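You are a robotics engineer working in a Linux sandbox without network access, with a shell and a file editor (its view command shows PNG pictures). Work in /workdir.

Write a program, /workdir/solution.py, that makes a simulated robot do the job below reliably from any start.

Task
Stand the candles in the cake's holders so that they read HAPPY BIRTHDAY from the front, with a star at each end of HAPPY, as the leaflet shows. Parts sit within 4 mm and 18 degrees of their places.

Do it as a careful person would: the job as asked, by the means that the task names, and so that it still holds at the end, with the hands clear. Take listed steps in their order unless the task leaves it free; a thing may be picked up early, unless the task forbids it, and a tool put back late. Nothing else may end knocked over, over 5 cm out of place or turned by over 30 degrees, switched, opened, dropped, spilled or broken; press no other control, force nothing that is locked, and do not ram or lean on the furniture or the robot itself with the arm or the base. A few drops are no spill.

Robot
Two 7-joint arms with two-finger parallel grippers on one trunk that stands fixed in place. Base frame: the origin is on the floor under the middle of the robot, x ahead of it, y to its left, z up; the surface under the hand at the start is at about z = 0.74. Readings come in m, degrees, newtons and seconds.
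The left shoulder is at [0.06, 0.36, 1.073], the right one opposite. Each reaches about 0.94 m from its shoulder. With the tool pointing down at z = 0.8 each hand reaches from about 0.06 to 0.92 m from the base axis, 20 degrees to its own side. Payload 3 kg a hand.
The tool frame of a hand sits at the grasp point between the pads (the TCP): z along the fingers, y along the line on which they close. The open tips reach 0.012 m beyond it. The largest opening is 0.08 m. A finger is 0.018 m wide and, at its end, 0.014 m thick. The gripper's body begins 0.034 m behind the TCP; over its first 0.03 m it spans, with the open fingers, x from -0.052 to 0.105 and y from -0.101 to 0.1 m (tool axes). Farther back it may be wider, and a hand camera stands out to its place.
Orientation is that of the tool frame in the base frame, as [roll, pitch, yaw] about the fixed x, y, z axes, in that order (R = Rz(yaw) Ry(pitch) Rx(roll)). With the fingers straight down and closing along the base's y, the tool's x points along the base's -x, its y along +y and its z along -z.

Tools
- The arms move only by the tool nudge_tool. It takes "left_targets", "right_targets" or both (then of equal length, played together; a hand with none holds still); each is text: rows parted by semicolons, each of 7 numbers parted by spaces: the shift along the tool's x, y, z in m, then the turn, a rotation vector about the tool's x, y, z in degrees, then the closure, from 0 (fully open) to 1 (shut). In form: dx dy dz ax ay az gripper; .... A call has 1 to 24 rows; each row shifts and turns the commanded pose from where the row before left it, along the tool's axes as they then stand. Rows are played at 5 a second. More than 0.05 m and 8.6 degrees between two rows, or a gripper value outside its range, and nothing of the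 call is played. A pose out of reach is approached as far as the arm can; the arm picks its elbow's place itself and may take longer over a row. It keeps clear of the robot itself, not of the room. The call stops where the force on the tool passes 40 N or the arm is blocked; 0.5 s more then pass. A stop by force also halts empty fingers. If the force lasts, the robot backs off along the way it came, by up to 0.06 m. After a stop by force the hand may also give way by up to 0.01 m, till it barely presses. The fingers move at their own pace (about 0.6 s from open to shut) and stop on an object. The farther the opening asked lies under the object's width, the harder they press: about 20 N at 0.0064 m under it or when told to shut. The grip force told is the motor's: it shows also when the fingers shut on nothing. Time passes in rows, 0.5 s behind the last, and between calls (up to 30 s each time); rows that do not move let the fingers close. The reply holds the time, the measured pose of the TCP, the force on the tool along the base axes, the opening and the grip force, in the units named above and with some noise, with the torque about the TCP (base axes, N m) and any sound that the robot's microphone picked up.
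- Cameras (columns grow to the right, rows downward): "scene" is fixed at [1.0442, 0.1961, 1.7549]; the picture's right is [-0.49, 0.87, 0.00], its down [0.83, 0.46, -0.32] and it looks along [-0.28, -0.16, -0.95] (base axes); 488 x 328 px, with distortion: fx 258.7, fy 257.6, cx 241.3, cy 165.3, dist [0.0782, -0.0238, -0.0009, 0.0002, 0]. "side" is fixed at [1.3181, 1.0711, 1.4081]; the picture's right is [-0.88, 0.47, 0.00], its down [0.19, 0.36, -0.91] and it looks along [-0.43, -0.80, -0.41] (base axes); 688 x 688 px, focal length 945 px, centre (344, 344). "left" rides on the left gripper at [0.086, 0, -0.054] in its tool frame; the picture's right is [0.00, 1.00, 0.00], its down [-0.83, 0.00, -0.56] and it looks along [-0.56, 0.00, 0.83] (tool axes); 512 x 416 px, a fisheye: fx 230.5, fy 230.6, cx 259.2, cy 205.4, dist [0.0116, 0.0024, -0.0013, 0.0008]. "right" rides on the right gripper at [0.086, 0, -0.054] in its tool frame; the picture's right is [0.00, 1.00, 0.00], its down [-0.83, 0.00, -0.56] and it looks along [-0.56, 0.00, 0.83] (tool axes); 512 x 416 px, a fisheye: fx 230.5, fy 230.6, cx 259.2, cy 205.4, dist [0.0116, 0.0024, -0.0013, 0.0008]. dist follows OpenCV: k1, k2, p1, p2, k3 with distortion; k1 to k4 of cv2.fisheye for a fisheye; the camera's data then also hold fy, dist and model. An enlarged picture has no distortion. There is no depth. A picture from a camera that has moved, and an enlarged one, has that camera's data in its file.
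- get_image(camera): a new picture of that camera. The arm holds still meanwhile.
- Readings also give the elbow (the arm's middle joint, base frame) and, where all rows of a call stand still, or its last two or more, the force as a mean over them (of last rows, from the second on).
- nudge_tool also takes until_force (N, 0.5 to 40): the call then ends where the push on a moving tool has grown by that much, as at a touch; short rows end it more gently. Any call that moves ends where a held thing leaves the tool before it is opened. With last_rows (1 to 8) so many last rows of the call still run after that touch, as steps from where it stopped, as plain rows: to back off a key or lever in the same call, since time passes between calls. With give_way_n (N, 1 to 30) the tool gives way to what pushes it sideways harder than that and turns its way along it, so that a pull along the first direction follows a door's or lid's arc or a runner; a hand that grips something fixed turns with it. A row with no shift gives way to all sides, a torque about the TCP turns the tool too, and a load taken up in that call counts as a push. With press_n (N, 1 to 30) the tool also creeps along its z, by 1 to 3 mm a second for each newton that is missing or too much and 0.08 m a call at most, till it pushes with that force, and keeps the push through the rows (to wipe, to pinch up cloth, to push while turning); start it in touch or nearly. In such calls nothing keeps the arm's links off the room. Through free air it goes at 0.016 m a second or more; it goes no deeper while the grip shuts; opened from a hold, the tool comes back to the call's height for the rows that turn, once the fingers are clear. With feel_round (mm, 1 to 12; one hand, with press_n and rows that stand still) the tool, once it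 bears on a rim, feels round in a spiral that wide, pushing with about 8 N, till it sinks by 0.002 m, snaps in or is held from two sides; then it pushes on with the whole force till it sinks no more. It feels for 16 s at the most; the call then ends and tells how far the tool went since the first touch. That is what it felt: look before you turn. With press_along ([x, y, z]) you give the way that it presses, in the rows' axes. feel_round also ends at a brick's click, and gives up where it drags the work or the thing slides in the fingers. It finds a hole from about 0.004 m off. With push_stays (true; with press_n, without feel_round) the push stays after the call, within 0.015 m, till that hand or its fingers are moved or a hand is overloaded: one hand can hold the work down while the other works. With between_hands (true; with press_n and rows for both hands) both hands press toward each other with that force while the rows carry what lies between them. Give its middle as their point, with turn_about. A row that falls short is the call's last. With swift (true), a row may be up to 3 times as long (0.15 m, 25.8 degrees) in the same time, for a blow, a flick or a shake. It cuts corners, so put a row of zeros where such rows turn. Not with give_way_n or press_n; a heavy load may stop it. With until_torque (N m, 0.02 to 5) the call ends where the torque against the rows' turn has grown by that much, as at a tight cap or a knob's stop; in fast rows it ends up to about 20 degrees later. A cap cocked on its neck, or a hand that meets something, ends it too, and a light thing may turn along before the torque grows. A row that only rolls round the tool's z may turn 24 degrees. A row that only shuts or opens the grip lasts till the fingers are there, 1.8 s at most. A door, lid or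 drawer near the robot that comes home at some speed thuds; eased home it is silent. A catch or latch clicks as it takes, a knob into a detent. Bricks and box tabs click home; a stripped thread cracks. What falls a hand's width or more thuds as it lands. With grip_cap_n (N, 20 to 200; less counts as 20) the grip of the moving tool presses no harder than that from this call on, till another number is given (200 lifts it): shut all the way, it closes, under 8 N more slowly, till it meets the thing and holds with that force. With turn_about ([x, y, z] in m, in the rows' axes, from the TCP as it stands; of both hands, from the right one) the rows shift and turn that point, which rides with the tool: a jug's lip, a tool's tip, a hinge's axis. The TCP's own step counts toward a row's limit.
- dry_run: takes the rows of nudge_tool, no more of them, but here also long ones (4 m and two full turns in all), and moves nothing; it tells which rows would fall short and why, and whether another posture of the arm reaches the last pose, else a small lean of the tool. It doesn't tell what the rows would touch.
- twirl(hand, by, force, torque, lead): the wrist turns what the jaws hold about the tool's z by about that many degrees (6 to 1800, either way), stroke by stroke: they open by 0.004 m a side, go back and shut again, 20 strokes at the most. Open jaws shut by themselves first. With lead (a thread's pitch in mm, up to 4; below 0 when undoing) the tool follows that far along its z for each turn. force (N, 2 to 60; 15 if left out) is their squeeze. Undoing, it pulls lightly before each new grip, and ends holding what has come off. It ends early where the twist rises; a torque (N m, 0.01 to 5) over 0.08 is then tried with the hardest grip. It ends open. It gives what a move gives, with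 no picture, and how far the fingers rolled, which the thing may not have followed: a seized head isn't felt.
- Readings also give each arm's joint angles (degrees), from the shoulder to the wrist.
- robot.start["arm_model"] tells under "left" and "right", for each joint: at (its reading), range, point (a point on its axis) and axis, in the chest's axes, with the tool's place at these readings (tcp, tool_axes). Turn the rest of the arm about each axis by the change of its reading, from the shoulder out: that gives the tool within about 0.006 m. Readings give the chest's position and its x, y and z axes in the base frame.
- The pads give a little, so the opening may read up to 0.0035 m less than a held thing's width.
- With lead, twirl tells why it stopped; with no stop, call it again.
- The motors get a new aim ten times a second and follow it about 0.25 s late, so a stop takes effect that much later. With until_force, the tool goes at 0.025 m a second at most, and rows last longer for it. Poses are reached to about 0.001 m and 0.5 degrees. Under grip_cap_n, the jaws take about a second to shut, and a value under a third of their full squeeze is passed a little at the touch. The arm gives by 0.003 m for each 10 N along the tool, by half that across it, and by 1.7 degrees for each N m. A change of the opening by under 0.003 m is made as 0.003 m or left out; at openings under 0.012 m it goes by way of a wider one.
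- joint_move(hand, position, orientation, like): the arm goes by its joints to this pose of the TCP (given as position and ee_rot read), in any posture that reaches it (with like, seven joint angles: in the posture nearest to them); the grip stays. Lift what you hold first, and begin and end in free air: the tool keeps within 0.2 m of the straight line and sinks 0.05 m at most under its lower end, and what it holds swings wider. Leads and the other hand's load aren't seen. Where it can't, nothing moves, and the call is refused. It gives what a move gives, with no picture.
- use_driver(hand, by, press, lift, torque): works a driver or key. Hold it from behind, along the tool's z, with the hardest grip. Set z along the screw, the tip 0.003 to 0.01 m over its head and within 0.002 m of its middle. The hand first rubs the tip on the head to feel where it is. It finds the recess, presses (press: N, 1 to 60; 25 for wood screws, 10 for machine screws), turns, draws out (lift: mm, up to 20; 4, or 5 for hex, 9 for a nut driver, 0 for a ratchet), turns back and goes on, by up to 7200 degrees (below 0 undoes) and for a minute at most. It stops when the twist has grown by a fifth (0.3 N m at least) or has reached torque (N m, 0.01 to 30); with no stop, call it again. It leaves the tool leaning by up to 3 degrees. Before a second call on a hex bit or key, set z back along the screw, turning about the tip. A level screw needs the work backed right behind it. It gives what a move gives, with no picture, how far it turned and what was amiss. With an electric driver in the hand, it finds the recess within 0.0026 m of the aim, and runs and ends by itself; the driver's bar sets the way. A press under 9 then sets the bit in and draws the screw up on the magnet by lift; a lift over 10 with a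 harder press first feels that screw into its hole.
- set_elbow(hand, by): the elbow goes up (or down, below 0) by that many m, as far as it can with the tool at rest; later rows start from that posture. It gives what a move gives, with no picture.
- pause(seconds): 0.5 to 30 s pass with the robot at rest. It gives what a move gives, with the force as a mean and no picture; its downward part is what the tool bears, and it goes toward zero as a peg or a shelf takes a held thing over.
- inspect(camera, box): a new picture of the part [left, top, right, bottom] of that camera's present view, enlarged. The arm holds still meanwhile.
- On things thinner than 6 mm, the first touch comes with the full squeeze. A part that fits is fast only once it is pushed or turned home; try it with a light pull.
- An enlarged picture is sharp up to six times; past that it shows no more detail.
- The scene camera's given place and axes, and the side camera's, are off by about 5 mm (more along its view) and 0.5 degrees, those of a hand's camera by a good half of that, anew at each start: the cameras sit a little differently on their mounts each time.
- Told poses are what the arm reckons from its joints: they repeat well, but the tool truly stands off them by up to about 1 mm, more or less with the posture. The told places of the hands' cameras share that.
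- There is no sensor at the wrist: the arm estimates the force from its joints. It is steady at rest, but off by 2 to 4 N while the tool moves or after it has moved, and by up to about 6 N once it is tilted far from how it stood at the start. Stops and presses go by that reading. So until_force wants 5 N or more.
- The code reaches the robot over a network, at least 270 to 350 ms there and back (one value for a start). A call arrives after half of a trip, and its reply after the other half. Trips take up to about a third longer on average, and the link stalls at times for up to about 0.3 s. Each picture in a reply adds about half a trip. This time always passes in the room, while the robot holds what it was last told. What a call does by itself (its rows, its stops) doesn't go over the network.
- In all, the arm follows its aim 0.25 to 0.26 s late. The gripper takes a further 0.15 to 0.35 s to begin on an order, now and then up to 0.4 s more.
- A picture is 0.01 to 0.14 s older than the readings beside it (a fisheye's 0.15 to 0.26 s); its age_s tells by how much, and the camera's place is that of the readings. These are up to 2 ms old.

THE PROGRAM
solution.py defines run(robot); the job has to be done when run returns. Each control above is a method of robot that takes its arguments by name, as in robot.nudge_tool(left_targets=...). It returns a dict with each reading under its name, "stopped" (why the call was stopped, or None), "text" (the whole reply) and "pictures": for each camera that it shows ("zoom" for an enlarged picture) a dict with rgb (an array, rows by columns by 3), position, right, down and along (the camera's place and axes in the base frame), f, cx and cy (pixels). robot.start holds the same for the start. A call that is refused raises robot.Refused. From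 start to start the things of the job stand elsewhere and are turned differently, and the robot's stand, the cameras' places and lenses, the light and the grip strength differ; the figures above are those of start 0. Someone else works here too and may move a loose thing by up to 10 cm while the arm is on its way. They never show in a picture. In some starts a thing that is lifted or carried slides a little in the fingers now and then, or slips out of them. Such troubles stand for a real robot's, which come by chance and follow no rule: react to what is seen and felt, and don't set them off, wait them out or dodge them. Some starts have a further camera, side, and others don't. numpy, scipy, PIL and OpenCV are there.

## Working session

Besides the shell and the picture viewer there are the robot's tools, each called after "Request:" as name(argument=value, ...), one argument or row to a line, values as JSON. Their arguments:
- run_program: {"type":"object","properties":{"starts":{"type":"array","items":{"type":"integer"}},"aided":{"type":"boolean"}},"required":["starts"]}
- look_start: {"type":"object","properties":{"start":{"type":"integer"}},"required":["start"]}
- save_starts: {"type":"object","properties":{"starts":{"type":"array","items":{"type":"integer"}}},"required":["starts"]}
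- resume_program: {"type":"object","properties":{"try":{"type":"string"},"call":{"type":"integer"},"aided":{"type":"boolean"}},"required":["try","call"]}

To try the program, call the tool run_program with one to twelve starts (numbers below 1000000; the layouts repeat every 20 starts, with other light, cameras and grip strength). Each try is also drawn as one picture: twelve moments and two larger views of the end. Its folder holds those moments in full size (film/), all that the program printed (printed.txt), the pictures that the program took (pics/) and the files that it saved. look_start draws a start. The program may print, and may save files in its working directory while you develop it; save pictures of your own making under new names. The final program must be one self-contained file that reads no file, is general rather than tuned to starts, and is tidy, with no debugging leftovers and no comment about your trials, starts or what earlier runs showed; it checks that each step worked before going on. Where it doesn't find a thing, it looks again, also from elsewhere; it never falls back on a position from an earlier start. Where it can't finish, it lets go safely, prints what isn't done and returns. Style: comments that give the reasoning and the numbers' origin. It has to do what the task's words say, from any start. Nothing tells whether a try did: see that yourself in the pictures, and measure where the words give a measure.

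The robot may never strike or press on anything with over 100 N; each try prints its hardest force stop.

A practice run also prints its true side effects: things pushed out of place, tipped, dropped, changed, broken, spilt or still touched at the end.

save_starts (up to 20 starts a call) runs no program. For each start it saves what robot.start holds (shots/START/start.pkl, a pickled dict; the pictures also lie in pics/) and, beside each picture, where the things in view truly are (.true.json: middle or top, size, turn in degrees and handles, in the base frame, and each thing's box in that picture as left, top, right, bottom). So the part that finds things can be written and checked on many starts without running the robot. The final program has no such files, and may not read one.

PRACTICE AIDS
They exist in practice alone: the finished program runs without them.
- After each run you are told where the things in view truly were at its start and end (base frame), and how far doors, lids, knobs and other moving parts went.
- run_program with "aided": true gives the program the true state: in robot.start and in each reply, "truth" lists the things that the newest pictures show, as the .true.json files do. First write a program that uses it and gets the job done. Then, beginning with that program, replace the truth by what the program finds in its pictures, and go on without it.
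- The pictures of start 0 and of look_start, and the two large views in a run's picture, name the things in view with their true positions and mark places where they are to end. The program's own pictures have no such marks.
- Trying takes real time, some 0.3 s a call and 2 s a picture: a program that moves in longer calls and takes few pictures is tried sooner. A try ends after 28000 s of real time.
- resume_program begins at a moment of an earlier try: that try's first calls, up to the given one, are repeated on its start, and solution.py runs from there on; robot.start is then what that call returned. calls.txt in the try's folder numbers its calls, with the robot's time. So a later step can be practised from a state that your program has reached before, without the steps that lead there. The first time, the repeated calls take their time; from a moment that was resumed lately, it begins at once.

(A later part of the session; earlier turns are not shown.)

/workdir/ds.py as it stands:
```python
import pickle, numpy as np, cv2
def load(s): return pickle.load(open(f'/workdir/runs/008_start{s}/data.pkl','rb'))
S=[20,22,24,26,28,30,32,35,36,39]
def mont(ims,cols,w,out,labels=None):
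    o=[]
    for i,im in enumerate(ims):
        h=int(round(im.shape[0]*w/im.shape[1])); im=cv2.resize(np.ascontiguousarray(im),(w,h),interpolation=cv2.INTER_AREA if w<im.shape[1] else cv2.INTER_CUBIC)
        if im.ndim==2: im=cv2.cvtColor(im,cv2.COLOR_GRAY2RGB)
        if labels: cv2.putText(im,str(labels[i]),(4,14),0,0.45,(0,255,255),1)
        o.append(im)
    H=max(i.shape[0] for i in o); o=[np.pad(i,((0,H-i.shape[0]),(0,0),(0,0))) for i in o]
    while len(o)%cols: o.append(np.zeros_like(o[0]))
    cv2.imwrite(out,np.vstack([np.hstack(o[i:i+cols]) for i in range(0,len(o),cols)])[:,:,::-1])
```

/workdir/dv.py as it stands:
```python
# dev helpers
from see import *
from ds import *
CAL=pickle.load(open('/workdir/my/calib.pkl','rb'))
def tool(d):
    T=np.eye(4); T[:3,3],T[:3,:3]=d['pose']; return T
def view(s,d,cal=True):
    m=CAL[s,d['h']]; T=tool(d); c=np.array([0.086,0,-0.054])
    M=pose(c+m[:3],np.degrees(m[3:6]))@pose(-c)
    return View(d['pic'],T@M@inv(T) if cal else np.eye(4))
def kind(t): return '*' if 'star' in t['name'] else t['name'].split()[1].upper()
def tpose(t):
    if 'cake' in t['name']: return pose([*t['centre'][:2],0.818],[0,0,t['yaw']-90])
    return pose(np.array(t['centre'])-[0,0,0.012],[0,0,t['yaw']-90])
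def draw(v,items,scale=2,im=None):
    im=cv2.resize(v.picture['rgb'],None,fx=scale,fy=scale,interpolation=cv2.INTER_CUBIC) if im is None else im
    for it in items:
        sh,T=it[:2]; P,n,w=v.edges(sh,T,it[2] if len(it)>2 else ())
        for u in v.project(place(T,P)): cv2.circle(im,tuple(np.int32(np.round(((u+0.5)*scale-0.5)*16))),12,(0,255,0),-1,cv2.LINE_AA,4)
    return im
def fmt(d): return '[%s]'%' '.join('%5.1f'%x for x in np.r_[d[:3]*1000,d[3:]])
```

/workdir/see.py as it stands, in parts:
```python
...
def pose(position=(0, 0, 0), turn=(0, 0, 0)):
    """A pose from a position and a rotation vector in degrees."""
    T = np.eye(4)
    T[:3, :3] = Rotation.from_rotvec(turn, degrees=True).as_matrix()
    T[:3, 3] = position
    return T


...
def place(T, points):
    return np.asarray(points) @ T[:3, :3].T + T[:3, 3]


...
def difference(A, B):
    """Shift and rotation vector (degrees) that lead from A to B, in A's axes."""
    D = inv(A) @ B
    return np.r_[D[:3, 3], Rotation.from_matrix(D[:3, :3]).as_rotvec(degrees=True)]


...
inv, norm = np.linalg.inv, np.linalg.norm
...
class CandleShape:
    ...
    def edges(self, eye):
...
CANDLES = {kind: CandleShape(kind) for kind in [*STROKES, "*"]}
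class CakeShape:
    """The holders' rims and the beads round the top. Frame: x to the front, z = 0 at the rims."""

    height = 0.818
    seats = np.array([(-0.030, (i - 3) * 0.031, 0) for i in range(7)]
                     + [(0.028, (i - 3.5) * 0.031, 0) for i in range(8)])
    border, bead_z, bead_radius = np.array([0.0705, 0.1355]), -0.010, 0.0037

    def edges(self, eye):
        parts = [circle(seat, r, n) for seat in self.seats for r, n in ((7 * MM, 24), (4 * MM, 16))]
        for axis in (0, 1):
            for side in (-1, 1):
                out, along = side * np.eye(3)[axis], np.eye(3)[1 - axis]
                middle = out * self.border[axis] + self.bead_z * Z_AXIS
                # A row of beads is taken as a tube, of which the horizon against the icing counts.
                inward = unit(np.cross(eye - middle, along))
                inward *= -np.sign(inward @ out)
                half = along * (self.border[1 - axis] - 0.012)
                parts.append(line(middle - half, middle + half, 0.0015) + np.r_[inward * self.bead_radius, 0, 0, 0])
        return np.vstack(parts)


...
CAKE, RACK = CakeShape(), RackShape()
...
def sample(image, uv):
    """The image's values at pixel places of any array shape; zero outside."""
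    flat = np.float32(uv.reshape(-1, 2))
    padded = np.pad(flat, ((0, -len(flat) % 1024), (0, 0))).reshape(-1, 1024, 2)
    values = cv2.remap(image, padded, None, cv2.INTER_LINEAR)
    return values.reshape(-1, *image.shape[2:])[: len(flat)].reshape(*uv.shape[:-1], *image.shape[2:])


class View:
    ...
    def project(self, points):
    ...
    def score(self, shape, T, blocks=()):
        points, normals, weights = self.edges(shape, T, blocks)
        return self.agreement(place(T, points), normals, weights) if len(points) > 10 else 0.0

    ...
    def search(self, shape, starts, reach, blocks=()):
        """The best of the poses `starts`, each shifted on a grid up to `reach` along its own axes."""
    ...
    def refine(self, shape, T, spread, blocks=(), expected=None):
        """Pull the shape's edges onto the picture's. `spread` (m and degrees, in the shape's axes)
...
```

View /workdir/my/a.png

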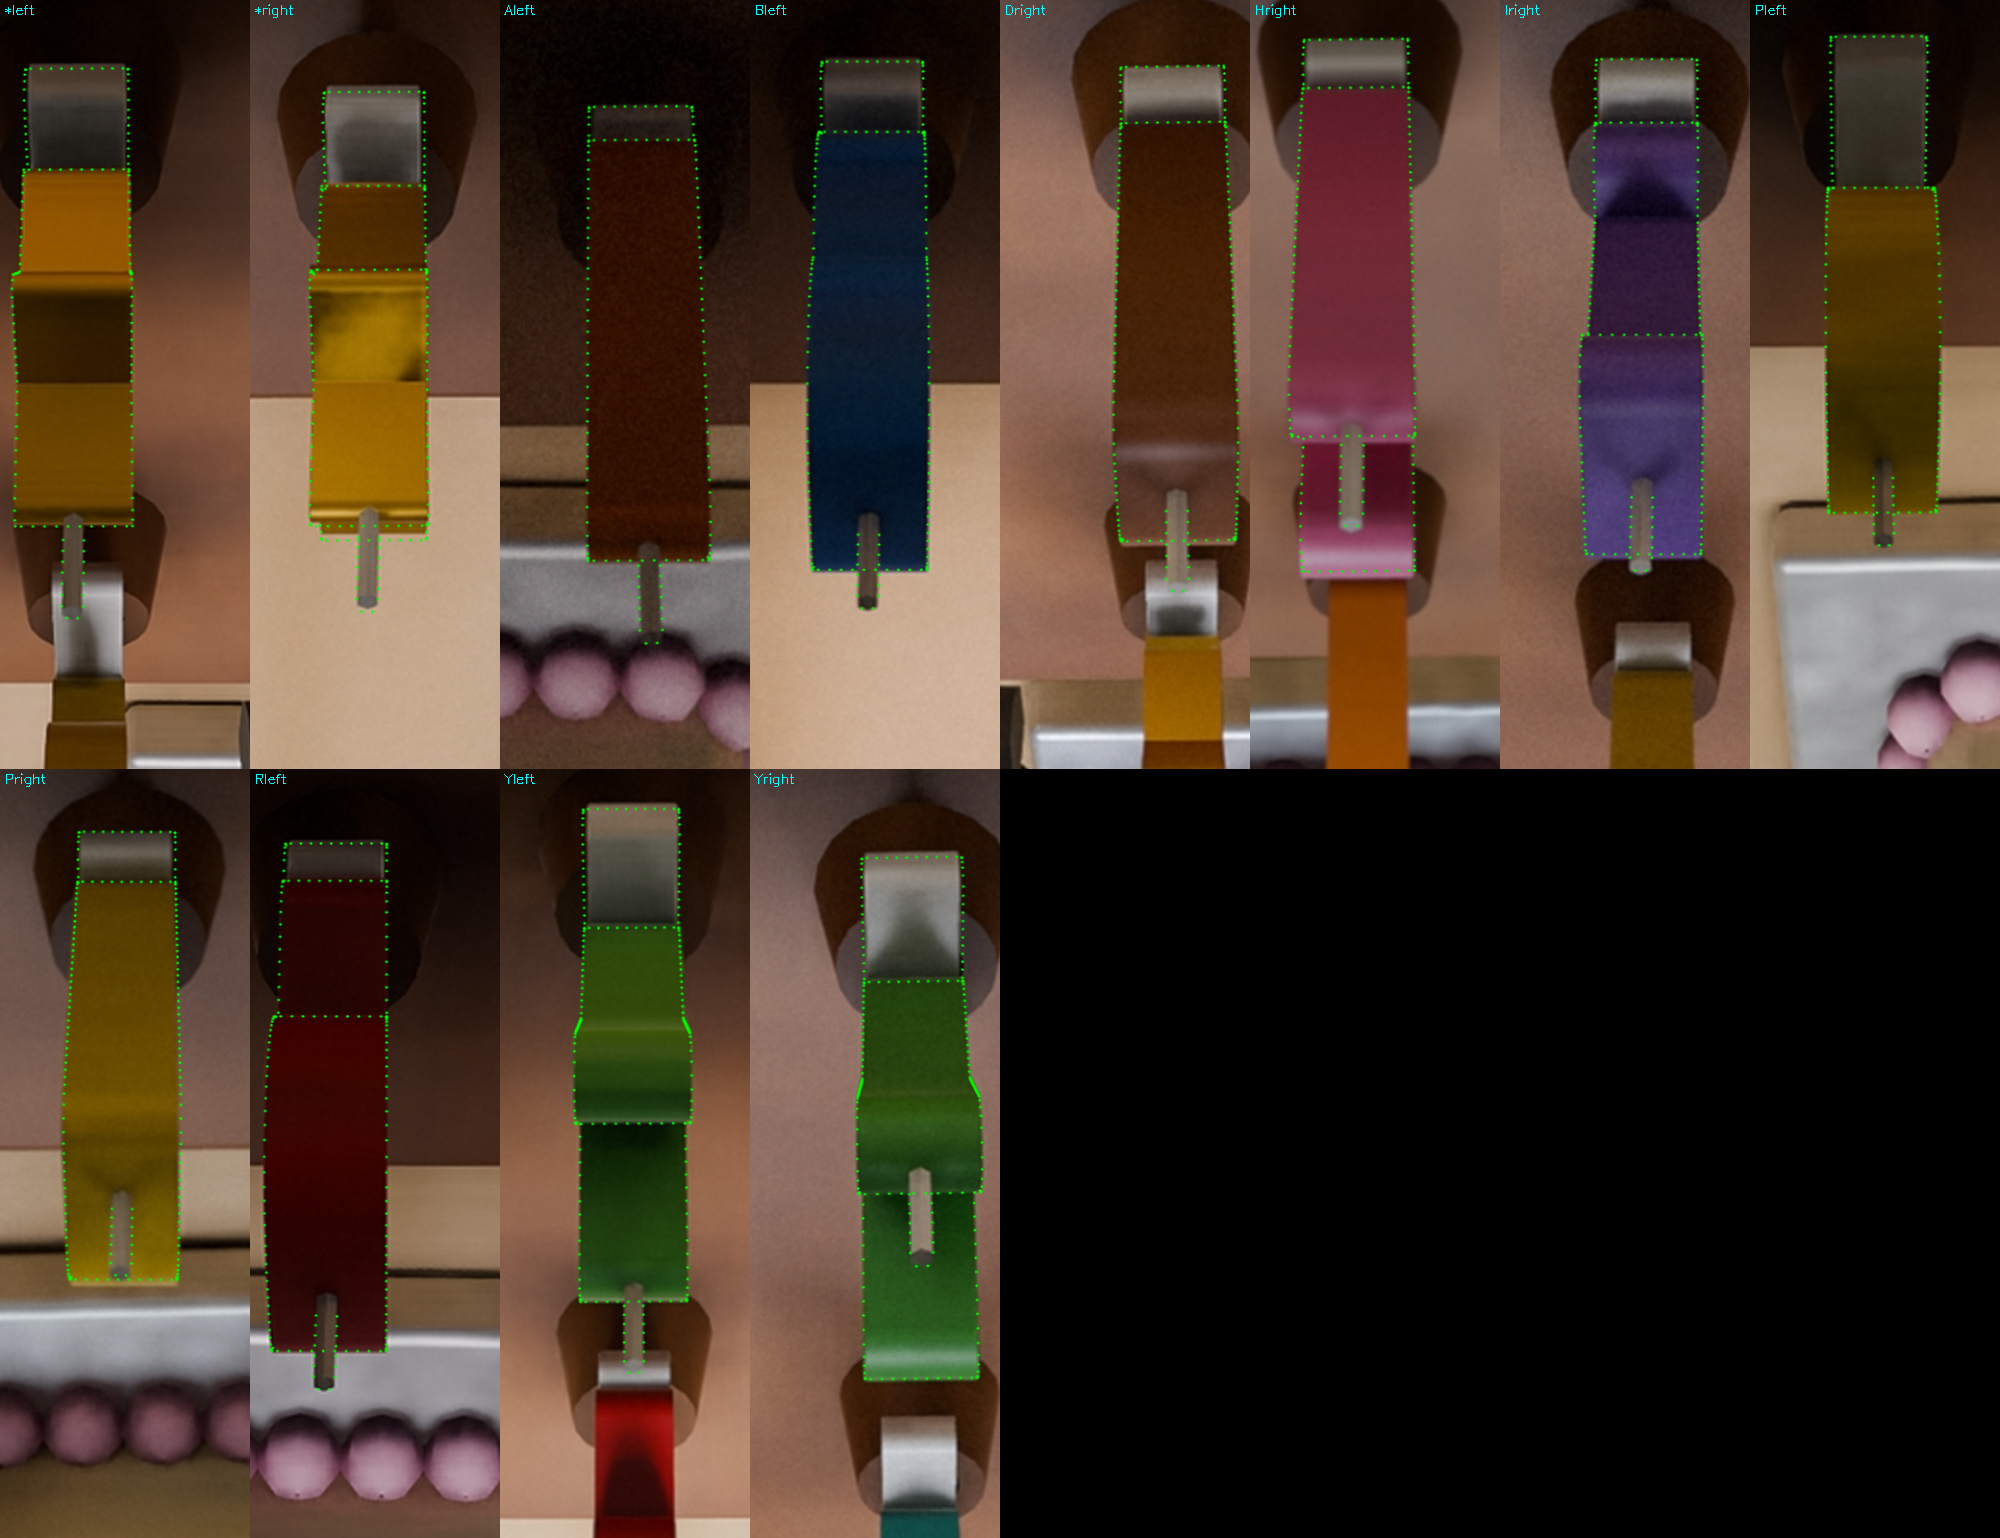

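```bash
cd /workdir; cat >> dv.py <<'E'
def targets(v,sh,T,reach=3,blocks=()):
    points, normals, weights = v.edges(sh,T,blocks)
    uv, offsets = v.project(place(T, points)), np.arange(-reach - 0.5, reach + 0.6, 0.5)
    nx, ny = normals.T
    profile = sample(v.tensor, uv[:, None] + offsets[:, None] * normals[:, None])
    profile = np.einsum("nkc,nc->nk", profile, np.c_[nx * nx, nx * ny, ny * ny])
    before, here, after = profile[:, :-2], profile[:, 1:-1], profile[:, 2:]
    quality = (here > before) & (here >= after)
    quality = quality * here / (here + v.grain) * np.exp(-(offsets[1:-1] / reach) ** 2)
    peak = np.arange(len(uv)), quality.argmax(1)
    gap = offsets[1:-1][peak[1]] + 0.25 * ((before - after) / np.minimum(before + after - 2 * here, -1e-12))[peak]
    return points,normals,uv,np.where(quality[peak]>0,gap,np.nan),quality[peak]
def cakepose(s,h): x=CAL[s,h]; return pose([x[6],x[7],0.818],[0,0,x[8]])
E
cat > t5.py <<'E'
from dv import *
rows=[]; ims=[]
for s in S:
    D=load(s)
    for d in D:
        if d['tag'] in('cal','held2','placed','cake','held'):
            v=view(s,d); T=cakepose(s,d['h']); T=v.refine(CAKE,T,[.001,.001,0,0,0,0.3]) if d['tag']!='cal' else T
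            P,n,uv,gap,q=targets(v,CAKE,T,reach=3 if d['tag'] in('cal','cake') else 6)
            for name,ax,sg in (('x-',0,-1),('x+',0,1),('y-',1,-1),('y+',1,1)):
                m=(P[:,2]<-0.003)&(P[:,ax]*sg>CAKE.border[ax]-0.0045)&(q>0.3)
                if m.sum()>15:
                    out=sg*np.eye(3)[ax]; sl=((v.project(place(T,P[m]+0.001*out))-uv[m])*n[m]).sum(1)
                    e=place(inv(T),v.eye)-P[m].mean(0); ang=np.degrees(np.arctan2(e@out,e[2]))
                    rows.append((d['tag'],name,ang,np.nanmean(gap[m]/sl)))
            if s==20 and len(ims)<14: ims.append(draw(v,[(CAKE,T)]))
import collections
for tag in ('cal','cake','held','held2','placed'):
  for name in ('x-','x+','y-','y+'):
    r=np.array([x[2:] for x in rows if x[0]==tag and x[1]==name])
    if len(r)>3: print(tag,name,len(r),' '.join('%d:%.2f±%.2f'%(a,r[m,1].mean(),r[m,1].std()) for a in range(-60,61,20) for m in [abs(r[:,0]-a)<10] if m.sum()>2))
mont([ims[i] for i in (1,8,10,11)],2,1000,'my/a.png')
E
python3 t5.py
```

```text
cal x- 80 -40:-0.59±0.13 -20:-0.52±0.16 0:0.22±0.10 20:0.44±0.04
cal x+ 80 -40:-0.50±0.20 -20:-0.52±0.13 0:-0.14±0.16
cal y- 80 -60:-0.34±0.37 -40:-0.45±0.20 -20:-0.20±0.12 0:0.01±0.34 20:0.61±0.12
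cal y+ 80 -60:-0.37±0.26 -40:-0.50±0.15 -20:-0.61±0.09 0:-0.21±0.28 20:0.35±0.04
cake x- 40 0:-0.07±0.21
cake x+ 40 -40:-0.35±0.17
cake y- 39 -60:0.10±0.60 -20:-0.32±0.13 0:-0.09±0.07
cake y+ 40 -60:-0.02±0.77 -20:-0.25±0.10 0:-0.04±0.11
held x- 40 0:0.03±0.13
held y- 20 -60:0.73±0.46
held y+ 20 -60:0.46±0.35
held2 x- 40 -20:-0.03±0.18
held2 y- 20 -60:1.74±0.69
held2 y+ 20 -60:1.73±0.56
placed x- 40 -20:-0.01±0.13
```

View /workdir/my/a.png

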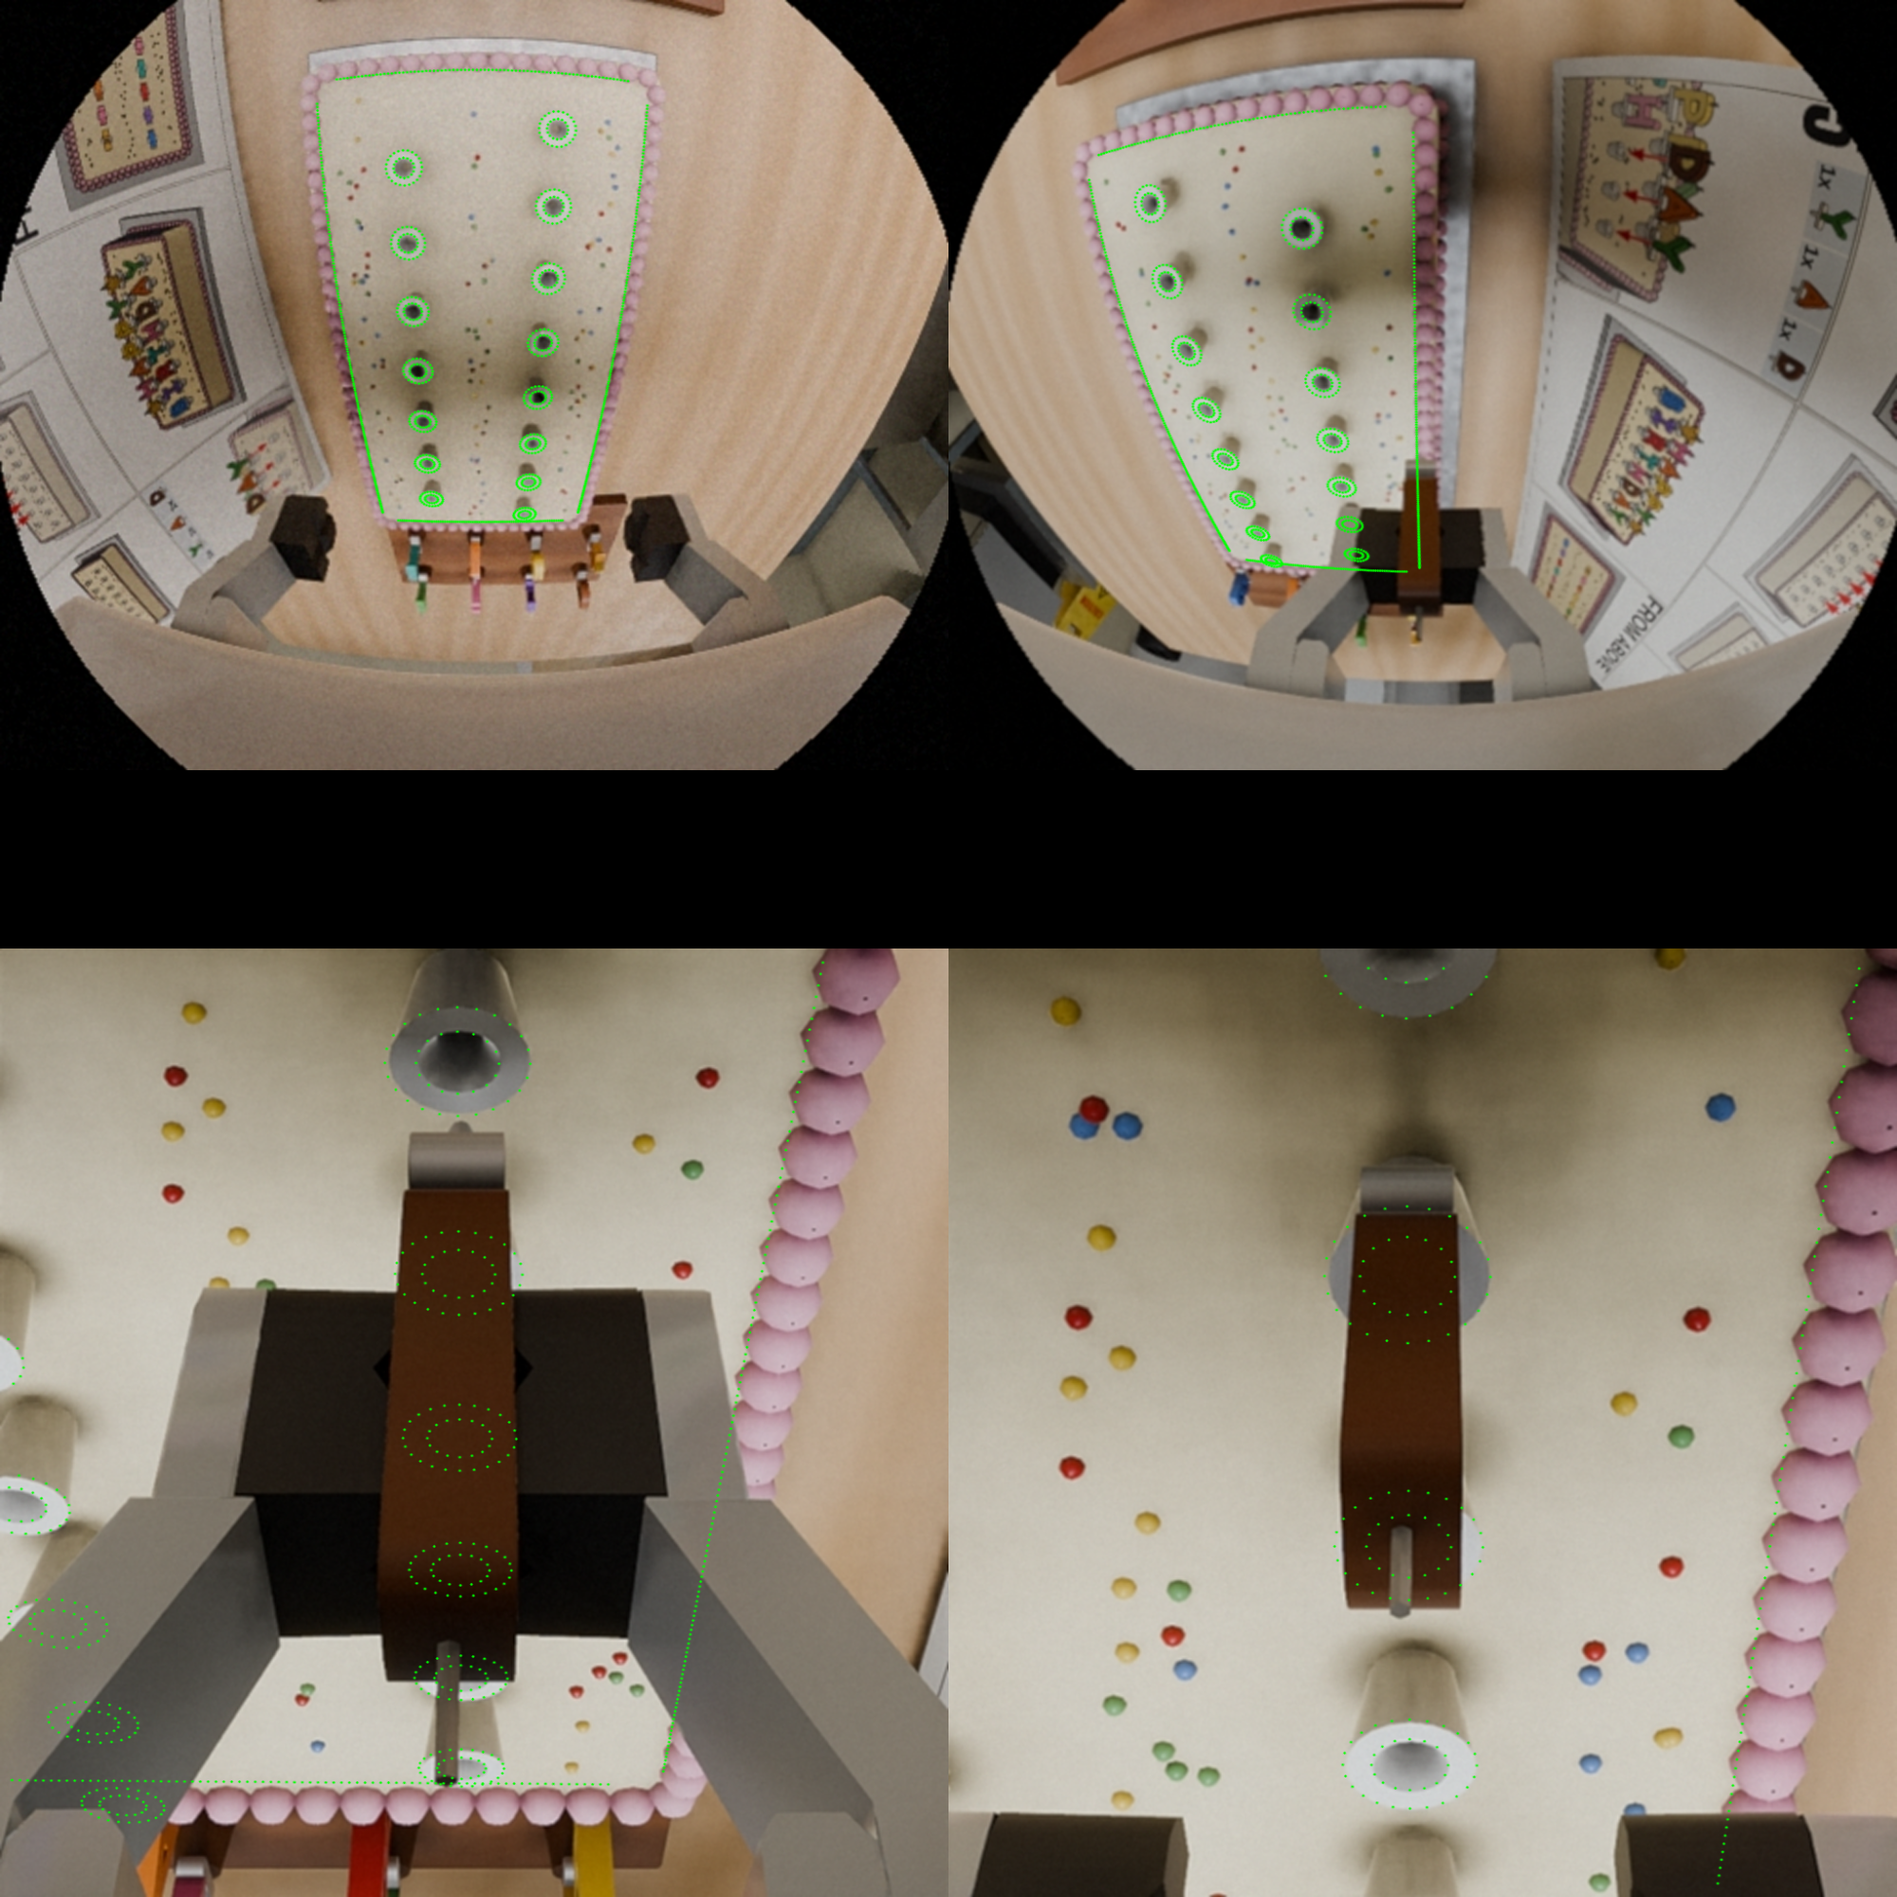

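```bash
cd /workdir; sed -i 's/np.array(\[0.0705, 0.1355\]), -0.010, 0.0037/np.array([0.0705, 0.1355]), -0.011, 0.0037/' see.py; cat >> dv.py <<'E'
def hand_blocks(T,width):
    B=[(T,np.array([-0.014,0,-0.075]),np.array([0.038,0.1,0.039]))]
    for s in (-1,1):
        B+=[(T,np.array([0,s*(width/2+0.008),0.003]),np.array([0.0095,0.007,0.0095])),(T,np.array([0,s*(width/2+0.02),-0.022]),np.array([0.011,0.015,0.016]))]
    return B
E
cat > t6.py <<'E'
from dv import *
ims=[]; out=[]
for s in S:
    D=load(s)
    for d in D:
        if d['tag']=='hover':
            v=view(s,d); t=min([t for t in d['truth'] if t['name']==d['name']],key=lambda t:norm(np.array(t['centre'])-d['at']))
            sh=CANDLES[kind(t)]; T0=tpose(t)
            T=v.search(sh,[T0],(0.008,0.008,0)); T=v.refine(sh,T,[.005,.005,0,0,0,3])
            G=tool(d); G[:3,3]=d['at']; rel=inv(G)@T
            e=difference(T0,T); rel=inv(G)@T0@pose([0,e[1],0])
        if d['tag'] in('held','held2'):
            v=view(s,d); v.blocks=hand_blocks(tool(d),d['width']); E=tool(d)@rel
            T=v.search(sh,[E],(0.001,0.0,0.004)); T1=v.refine(sh,T,[.001,.0003,.0003,0.5,1,1],expected=E);  T2=v.refine(sh,T,[.001,.003,.003,6,1,1],expected=E)
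            pin=(place(inv(E)@T2,[0,0,-0.012])-[0,0,-0.012])*1000
            out.append((kind(t),d['h'],s,d['tag'][-1],fmt(difference(E,T1)),'%.2f'%v.score(sh,T1),fmt(difference(E,T2)),'%.2f'%v.score(sh,T2),np.round(pin,1)))
            if d['tag']=='held': ims.append((kind(t)+d['h'],draw(v,[(sh,T2)])[100:1000,362:662]))
for o in sorted(out,key=lambda o:o[:3]): print(*o)
ims=dict(ims); K=sorted(ims)
mont([ims[k] for k in K],6,300,'my/a.png',K)
E
python3 t6.py
```

```text
* left 24 d [  0.8  -0.4   1.0   0.7   0.3  -0.7] 0.48 [  0.8   0.2   1.1   2.0   0.3  -0.7] 0.52 [0.7 0.6 1.1]
* left 24 2 [  1.3  -0.6   1.1   0.8  -0.2   0.0] 0.41 [  1.3   0.0   1.0   3.3  -0.2  -0.1] 0.46 [1.4 0.7 1. ]
* left 26 d [ -0.2   0.2  -0.2  -0.1   0.3   0.0] 0.50 [ -0.2   0.2  -0.3   0.1   0.3  -0.0] 0.50 [-0.2  0.2 -0.3]
* left 26 2 [ -0.0   0.1  -0.2  -0.1  -0.2   0.0] 0.54 [ -0.1  -0.3  -1.4   3.2  -0.3  -0.1] 0.55 [-0.   0.4 -1.4]
* left 28 d [  0.1   0.0   0.4   0.3  -0.3   0.1] 0.51 [  0.1   0.2   0.5   0.2  -0.3   0.1] 0.50 [0.2 0.2 0.5]
* left 28 2 [  0.3   0.2   0.0   0.1   0.2   0.1] 0.51 [  0.3   0.2  -0.6   2.5   0.1   0.2] 0.53 [ 0.3  0.8 -0.6]
* left 30 d [  0.1  -0.3   0.5   0.3   0.4   0.0] 0.14 [  0.2   0.2   0.1   3.8   0.3   0.1] 0.14 [0.1 1.  0.1]
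* left 30 2 [ -0.3  -0.2   0.5   0.2   0.6   0.5] 0.16 [ -0.3  -0.3   0.5   0.2   0.6   0.5] 0.17 [-0.4 -0.3  0.5]
* left 39 d [ -0.3  -0.5   0.7   0.4   0.1   0.0] 0.51 [ -0.2   0.8   1.1  -0.1   0.1   0.1] 0.50 [-0.2  0.8  1.1]
* left 39 2 [ -0.3  -0.5   0.3   0.3   0.2   0.1] 0.53 [ -0.3  -0.6   0.1   0.9   0.2   0.1] 0.54 [-0.3 -0.5  0.1]
* right 22 d [ -0.3   0.3   0.2  -0.2   0.5   0.0] 0.47 [ -0.2   0.8  -0.6  -2.4   0.4  -0.3] 0.49 [-0.3  0.3 -0.6]
* right 22 2 [ -0.2   0.1   0.3  -0.3   0.2  -0.3] 0.51 [ -0.1   0.6  -1.0  -4.3   0.1  -0.3] 0.55 [-0.1 -0.3 -1. ]
* right 32 d [  0.8  -0.1   0.3  -0.2   0.6   0.2] 0.53 [  0.8  -0.2   0.1  -1.1   0.6   0.2] 0.53 [ 0.7 -0.5  0.1]
* right 32 2 [  0.8  -0.1   0.3  -0.4   0.2  -0.1] 0.52 [  0.9  -0.1  -0.0  -2.2   0.2  -0.1] 0.54 [ 0.8 -0.6 -0. ]
A left 20 d [  0.1   0.1   0.6   0.2   0.0   0.0] 0.53 [  0.1   0.5   0.7   0.8   0.0  -0.0] 0.54 [0.1 0.7 0.7]
A left 20 2 [  0.0  -0.5   0.4   0.3  -0.1   0.0] 0.53 [  0.0  -1.0   0.5  -1.4  -0.1  -0.0] 0.55 [ 0.  -1.3  0.5]
A left 30 d [  0.5  -0.1  -0.1  -0.1  -0.2  -0.2] 0.55 [  0.4  -0.2  -0.7   1.7  -0.2  -0.2] 0.56 [ 0.5  0.2 -0.7]
A left 30 2 [  0.6  -0.1   0.0   0.1  -0.1  -0.3] 0.54 [  0.6   0.3  -0.5   2.4  -0.1  -0.3] 0.57 [ 0.6  0.8 -0.5]
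A left 32 d [  0.2  -0.3   0.9   0.6  -0.4  -0.1] 0.43 [  0.1  -1.3   0.3   1.7  -0.2  -0.1] 0.51 [ 0.2 -0.9  0.3]
A left 32 2 [  0.3  -0.5   0.8   0.6  -0.3  -0.1] 0.30 [  0.2  -0.8   0.3   4.6  -0.1  -0.2] 0.38 [0.2 0.1 0.3]
B left 26 d [ -0.1  -0.2   1.0   0.3  -0.0  -0.4] 0.46 [ -0.1  -0.1   1.1  -0.2  -0.1  -0.3] 0.47 [-0.1 -0.1  1.1]
B left 26 2 [ -0.2  -0.0   0.9   0.3   0.2  -0.4] 0.47 [ -0.3   0.2   1.2  -0.2   0.2  -0.1] 0.47 [-0.3  0.1  1.2]
B left 35 d [  0.1   0.1   0.6   0.0   0.0   0.2] 0.51 [  0.1   0.1   0.7  -0.4   0.0   0.3] 0.51 [0.1 0.1 0.7]
B left 35 2 [ -0.2   0.2   0.6   0.0   0.1  -0.0] 0.52 [ -0.2   0.3   0.8  -0.3   0.1  -0.0] 0.53 [-0.2  0.3  0.8]
D right 20 d [  0.6  -0.2  -0.3   0.2   0.0   0.1] 0.52 [  0.6  -0.2   0.1   2.0   0.0   0.0] 0.54 [0.6 0.2 0.1]
D right 20 2 [  0.5  -0.1  -0.3   0.1  -0.0   0.1] 0.53 [  0.5  -0.1  -0.4  -0.1  -0.0   0.1] 0.53 [ 0.5 -0.1 -0.4]
D right 22 d [  0.1  -0.4   0.5  -0.0  -0.1   0.0] 0.54 [  0.1  -0.2   0.8   2.3  -0.2  -0.0] 0.53 [0.1 0.3 0.8]
D right 22 2 [ -0.2  -0.3   0.7  -0.1  -0.1   0.0] 0.50 [ -0.2  -0.6   0.9  -0.0  -0.1   0.0] 0.50 [-0.2 -0.6  0.9]
D right 24 d [  0.1  -0.3   0.0   0.0   0.3   0.4] 0.52 [  0.2  -0.6   0.8   2.3   0.3   0.0] 0.55 [ 0.1 -0.1  0.8]
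D right 24 2 [  0.6  -0.2  -0.1  -0.0   0.3   0.3] 0.54 [  0.6  -0.2  -0.1  -0.2   0.3   0.3] 0.54 [ 0.6 -0.3 -0.1]
D right 26 d [ -0.3   0.4   0.3  -0.1   0.4   0.1] 0.50 [ -0.3   0.9   0.1   0.1   0.5   0.3] 0.53 [-0.4  0.9  0.1]
D right 26 2 [ -0.1   0.7   0.3   0.1   0.1  -0.2] 0.50 [ -0.1   1.1   0.1   0.2   0.2  -0.3] 0.51 [-0.2  1.1  0.1]
D right 28 d [ -0.7   0.3   0.3  -0.2  -0.1  -0.1] 0.47 [ -0.6   0.8  -0.3  -1.8  -0.2   0.1] 0.49 [-0.6  0.4 -0.2]
D right 28 2 [ -0.3   0.8   0.3  -0.2  -0.2  -0.3] 0.49 [ -0.3   1.2  -0.2  -1.2  -0.1  -0.2] 0.51 [-0.3  0.9 -0.2]
D right 30 d [ -0.4   0.7   0.5  -0.2  -0.1  -0.3] 0.49 [ -0.4   1.3   0.3  -0.0  -0.0  -0.1] 0.53 [-0.4  1.3  0.3]
D right 30 2 [ -0.3   0.3   0.7  -0.4  -0.1  -0.0] 0.43 [ -0.3  -0.9   1.5   0.1  -0.1   0.1] 0.45 [-0.3 -0.9  1.5]
D right 32 d [ -0.2   0.4  -0.1   0.1   0.2  -0.1] 0.50 [ -0.2   0.6  -0.3  -0.2   0.2  -0.1] 0.51 [-0.3  0.6 -0.3]
D right 32 2 [ -0.2   0.3   0.2  -0.0   0.1  -0.1] 0.54 [ -0.2   0.4   0.2   0.1   0.1  -0.1] 0.54 [-0.3  0.4  0.2]
D right 35 d [  0.4  -0.2  -0.1   0.0  -0.2   0.1] 0.50 [  0.4  -0.3  -0.1   0.0  -0.2   0.1] 0.50 [ 0.4 -0.2 -0.1]
D right 35 2 [  0.4  -0.4  -0.1  -0.1  -0.2  -0.0] 0.51 [  0.4  -0.6   0.1   0.1  -0.2  -0.0] 0.51 [ 0.5 -0.6  0.1]
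D right 36 d [ -0.3   0.3   0.1   0.0   0.2  -0.1] 0.49 [ -0.3   0.4   0.0   0.1   0.2  -0.1] 0.50 [-0.3  0.4  0. ]
D right 36 2 [ -0.0   0.5   0.3  -0.2  -0.1   0.1] 0.51 [ -0.0   0.6   0.1  -0.6  -0.0   0.2] 0.51 [-0.   0.5  0.1]
D right 39 d [  0.4  -0.2   0.4   0.2   0.2  -0.1] 0.53 [  0.3  -0.2   0.6   1.2   0.2  -0.0] 0.54 [0.3 0.  0.6]
D right 39 2 [  0.3  -0.3   0.3   0.1   0.0  -0.1] 0.50 [  0.4  -0.9   0.3  -1.2   0.0  -0.1] 0.51 [ 0.3 -1.1  0.3]
H right 20 d [  0.2   0.1   0.9  -0.4   0.1  -0.2] 0.49 [  0.2   0.0   1.0   0.2   0.1  -0.1] 0.49 [0.2 0.1 1. ]
H right 20 2 [  0.3   0.0   0.6  -0.1   0.1  -0.2] 0.46 [  0.3  -0.2   0.7  -0.5   0.1  -0.3] 0.47 [ 0.3 -0.4  0.7]
H right 28 d [  0.0   0.7   0.6  -0.1  -0.4  -0.3] 0.51 [  0.0   0.9   0.5   0.2  -0.4  -0.3] 0.53 [0.1 0.9 0.5]
H right 28 2 [ -0.5   0.6   0.6  -0.6  -0.2   0.3] 0.48 [ -0.5   0.7   0.5  -0.7  -0.1   0.2] 0.49 [-0.5  0.6  0.5]
H right 30 d [ -0.5   0.5   1.1   0.1   0.4  -0.1] 0.48 [ -0.5   0.7   1.0   0.4   0.4  -0.1] 0.50 [-0.6  0.8  1. ]
H right 30 2 [ -0.5   0.3   1.2  -1.0   0.3   0.3] 0.40 [ -0.4  -0.4   1.9   0.4   0.2   0.1] 0.42 [-0.4 -0.3  1.9]
H right 36 d [ -0.7   0.3   1.1  -0.7   0.4  -0.2] 0.41 [ -0.8  -0.3   1.8   0.6   0.3   0.1] 0.49 [-0.8 -0.2  1.8]
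H right 36 2 [ -0.1   0.0   1.2   0.3   0.1   0.1] 0.45 [ -0.1  -0.8   1.5  -0.6   0.0   0.1] 0.44 [-0.1 -0.9  1.5]
I right 35 d [  0.3  -0.1   0.5   0.3   0.1  -0.0] 0.49 [  0.3  -0.2   0.6   0.5   0.1  -0.0] 0.50 [ 0.3 -0.1  0.6]
I right 35 2 [ -0.3  -0.3   0.5   0.2   0.1   0.1] 0.46 [ -0.4  -0.5   0.7   0.5   0.1   0.1] 0.48 [-0.4 -0.4  0.7]
P left 36 d [ -0.2  -0.2   0.2   0.1   0.4   0.1] 0.49 [ -0.2  -0.2   0.1   0.0   0.4   0.1] 0.50 [-0.3 -0.2  0.1]
P left 36 2 [  0.2  -0.2   0.3   0.1   0.3  -0.1] 0.50 [  0.2  -0.2   0.4   0.1   0.3  -0.0] 0.50 [ 0.2 -0.1  0.4]
P right 26 d [  0.1   0.3   0.6  -0.2  -0.2   0.4] 0.49 [  0.1   0.3   0.7   0.2  -0.3   0.4] 0.49 [0.2 0.3 0.7]
P right 26 2 [  0.1   0.4   0.7  -0.4  -0.2   0.2] 0.52 [  0.1   0.3   0.5  -2.0  -0.1   0.4] 0.52 [ 0.1 -0.1  0.5]
R left 22 d [  0.1  -0.3   1.1   0.1  -0.3   0.2] 0.45 [  0.1  -1.1   1.1  -1.8  -0.3   0.2] 0.47 [ 0.2 -1.5  1.2]
R left 22 2 [  0.0  -0.6   0.7   0.6  -0.2   0.4] 0.42 [  0.0  -0.5   1.5  -1.0  -0.2   0.3] 0.46 [ 0.1 -0.7  1.5]
R left 32 d [ -0.1   0.1   0.6  -0.3   0.1   0.1] 0.47 [  0.0  -2.2   0.4  -7.7   0.1   0.5] 0.46 [ 0.  -3.8  0.5]
R left 32 2 [  0.4   0.1   1.0  -0.4  -0.2   0.2] 0.44 [  0.2  -1.3   0.8  -4.6   0.2   0.2] 0.44 [ 0.2 -2.2  0.9]
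R left 35 d [ -0.1  -0.0   1.2  -0.2   0.0   0.3] 0.52 [ -0.1   0.4   1.4  -1.3   0.1   0.3] 0.55 [-0.1  0.2  1.4]
R left 35 2 [ -0.1  -0.2   0.8  -0.0  -0.0   0.2] 0.50 [ -0.1  -0.4   0.8  -0.5  -0.1   0.2] 0.50 [-0.1 -0.5  0.8]
R left 39 d [ -0.3  -0.1   0.8  -0.1   0.0   0.5] 0.59 [ -0.3  -0.1   0.9  -0.5   0.0   0.4] 0.59 [-0.3 -0.2  0.9]
R left 39 2 [  0.1  -0.1   0.8  -0.0   0.0   0.5] 0.53 [  0.1   0.3   1.1  -0.5   0.1   0.4] 0.57 [0.1 0.2 1.1]
Y left 20 d [  0.2  -0.2   0.4   0.0   0.2   0.1] 0.37 [  0.2   0.5   1.1  -0.6   0.2   0.2] 0.41 [0.2 0.4 1.1]
Y left 20 2 [  0.1  -0.0   0.9   0.4  -0.1  -0.0] 0.45 [  0.2   0.4   1.1   0.4  -0.2   0.1] 0.46 [0.2 0.5 1.1]
Y left 22 d [  0.4   0.2  -0.8  -0.4  -0.3  -0.0] 0.41 [  0.4   0.0  -0.9  -0.4  -0.3   0.0] 0.42 [ 0.4 -0.1 -0.9]
Y left 22 2 [  0.0   0.6  -0.9  -0.5  -0.3   0.1] 0.45 [  0.0   0.6  -0.9  -0.5  -0.3   0.1] 0.45 [ 0.1  0.5 -0.9]
Y left 24 d [  0.0   0.2   0.1   0.3   0.0  -0.1] 0.45 [ -0.1   0.8   0.4   0.5   0.2  -0.3] 0.45 [-0.1  0.9  0.4]
Y left 24 2 [ -0.1   0.1   0.1  -0.1  -0.2  -0.1] 0.47 [ -0.1   0.6   0.7  -0.7  -0.1  -0.2] 0.49 [-0.1  0.4  0.7]
Y left 28 d [  0.5  -0.2   0.6   0.4  -0.3   0.6] 0.44 [  0.6   1.8   1.1   0.8  -0.4   0.3] 0.46 [0.6 1.9 1.1]
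Y left 28 2 [  0.2  -0.1   0.3   0.5  -0.2   0.8] 0.44 [  0.1   1.8   0.8   0.9  -0.1   0.4] 0.46 [0.1 2.  0.8]
Y left 36 d [  0.0  -0.3   0.8  -0.1   0.1   0.1] 0.47 [  0.1  -0.2   0.9  -0.2   0.1   0.1] 0.47 [ 0.  -0.2  0.9]
Y left 36 2 [  0.1  -0.1   0.5  -0.2  -0.0   0.1] 0.41 [  0.2   0.0   0.6  -0.3  -0.1   0.1] 0.42 [ 0.2 -0.   0.6]
Y right 24 d [  0.5  -0.3   0.1  -0.3  -0.1   0.0] 0.47 [  0.5  -0.7   0.3  -0.3  -0.1  -0.0] 0.48 [ 0.6 -0.8  0.3]
Y right 24 2 [  0.7  -0.1   0.1   0.4   0.1  -0.2] 0.43 [  0.7  -1.3   0.8   0.7   0.1  -0.2] 0.47 [ 0.7 -1.1  0.8]
Y right 39 d [  0.5   0.1   0.9  -0.2   0.5  -0.7] 0.45 [  0.5  -0.6   1.2  -0.2   0.5  -0.6] 0.48 [ 0.4 -0.7  1.2]
Y right 39 2 [  0.4   0.1   0.6  -0.1   0.3  -0.7] 0.42 [  0.8  -1.1   1.1  -0.3  -0.2  -0.4] 0.46 [ 0.8 -1.1  1.1]
```

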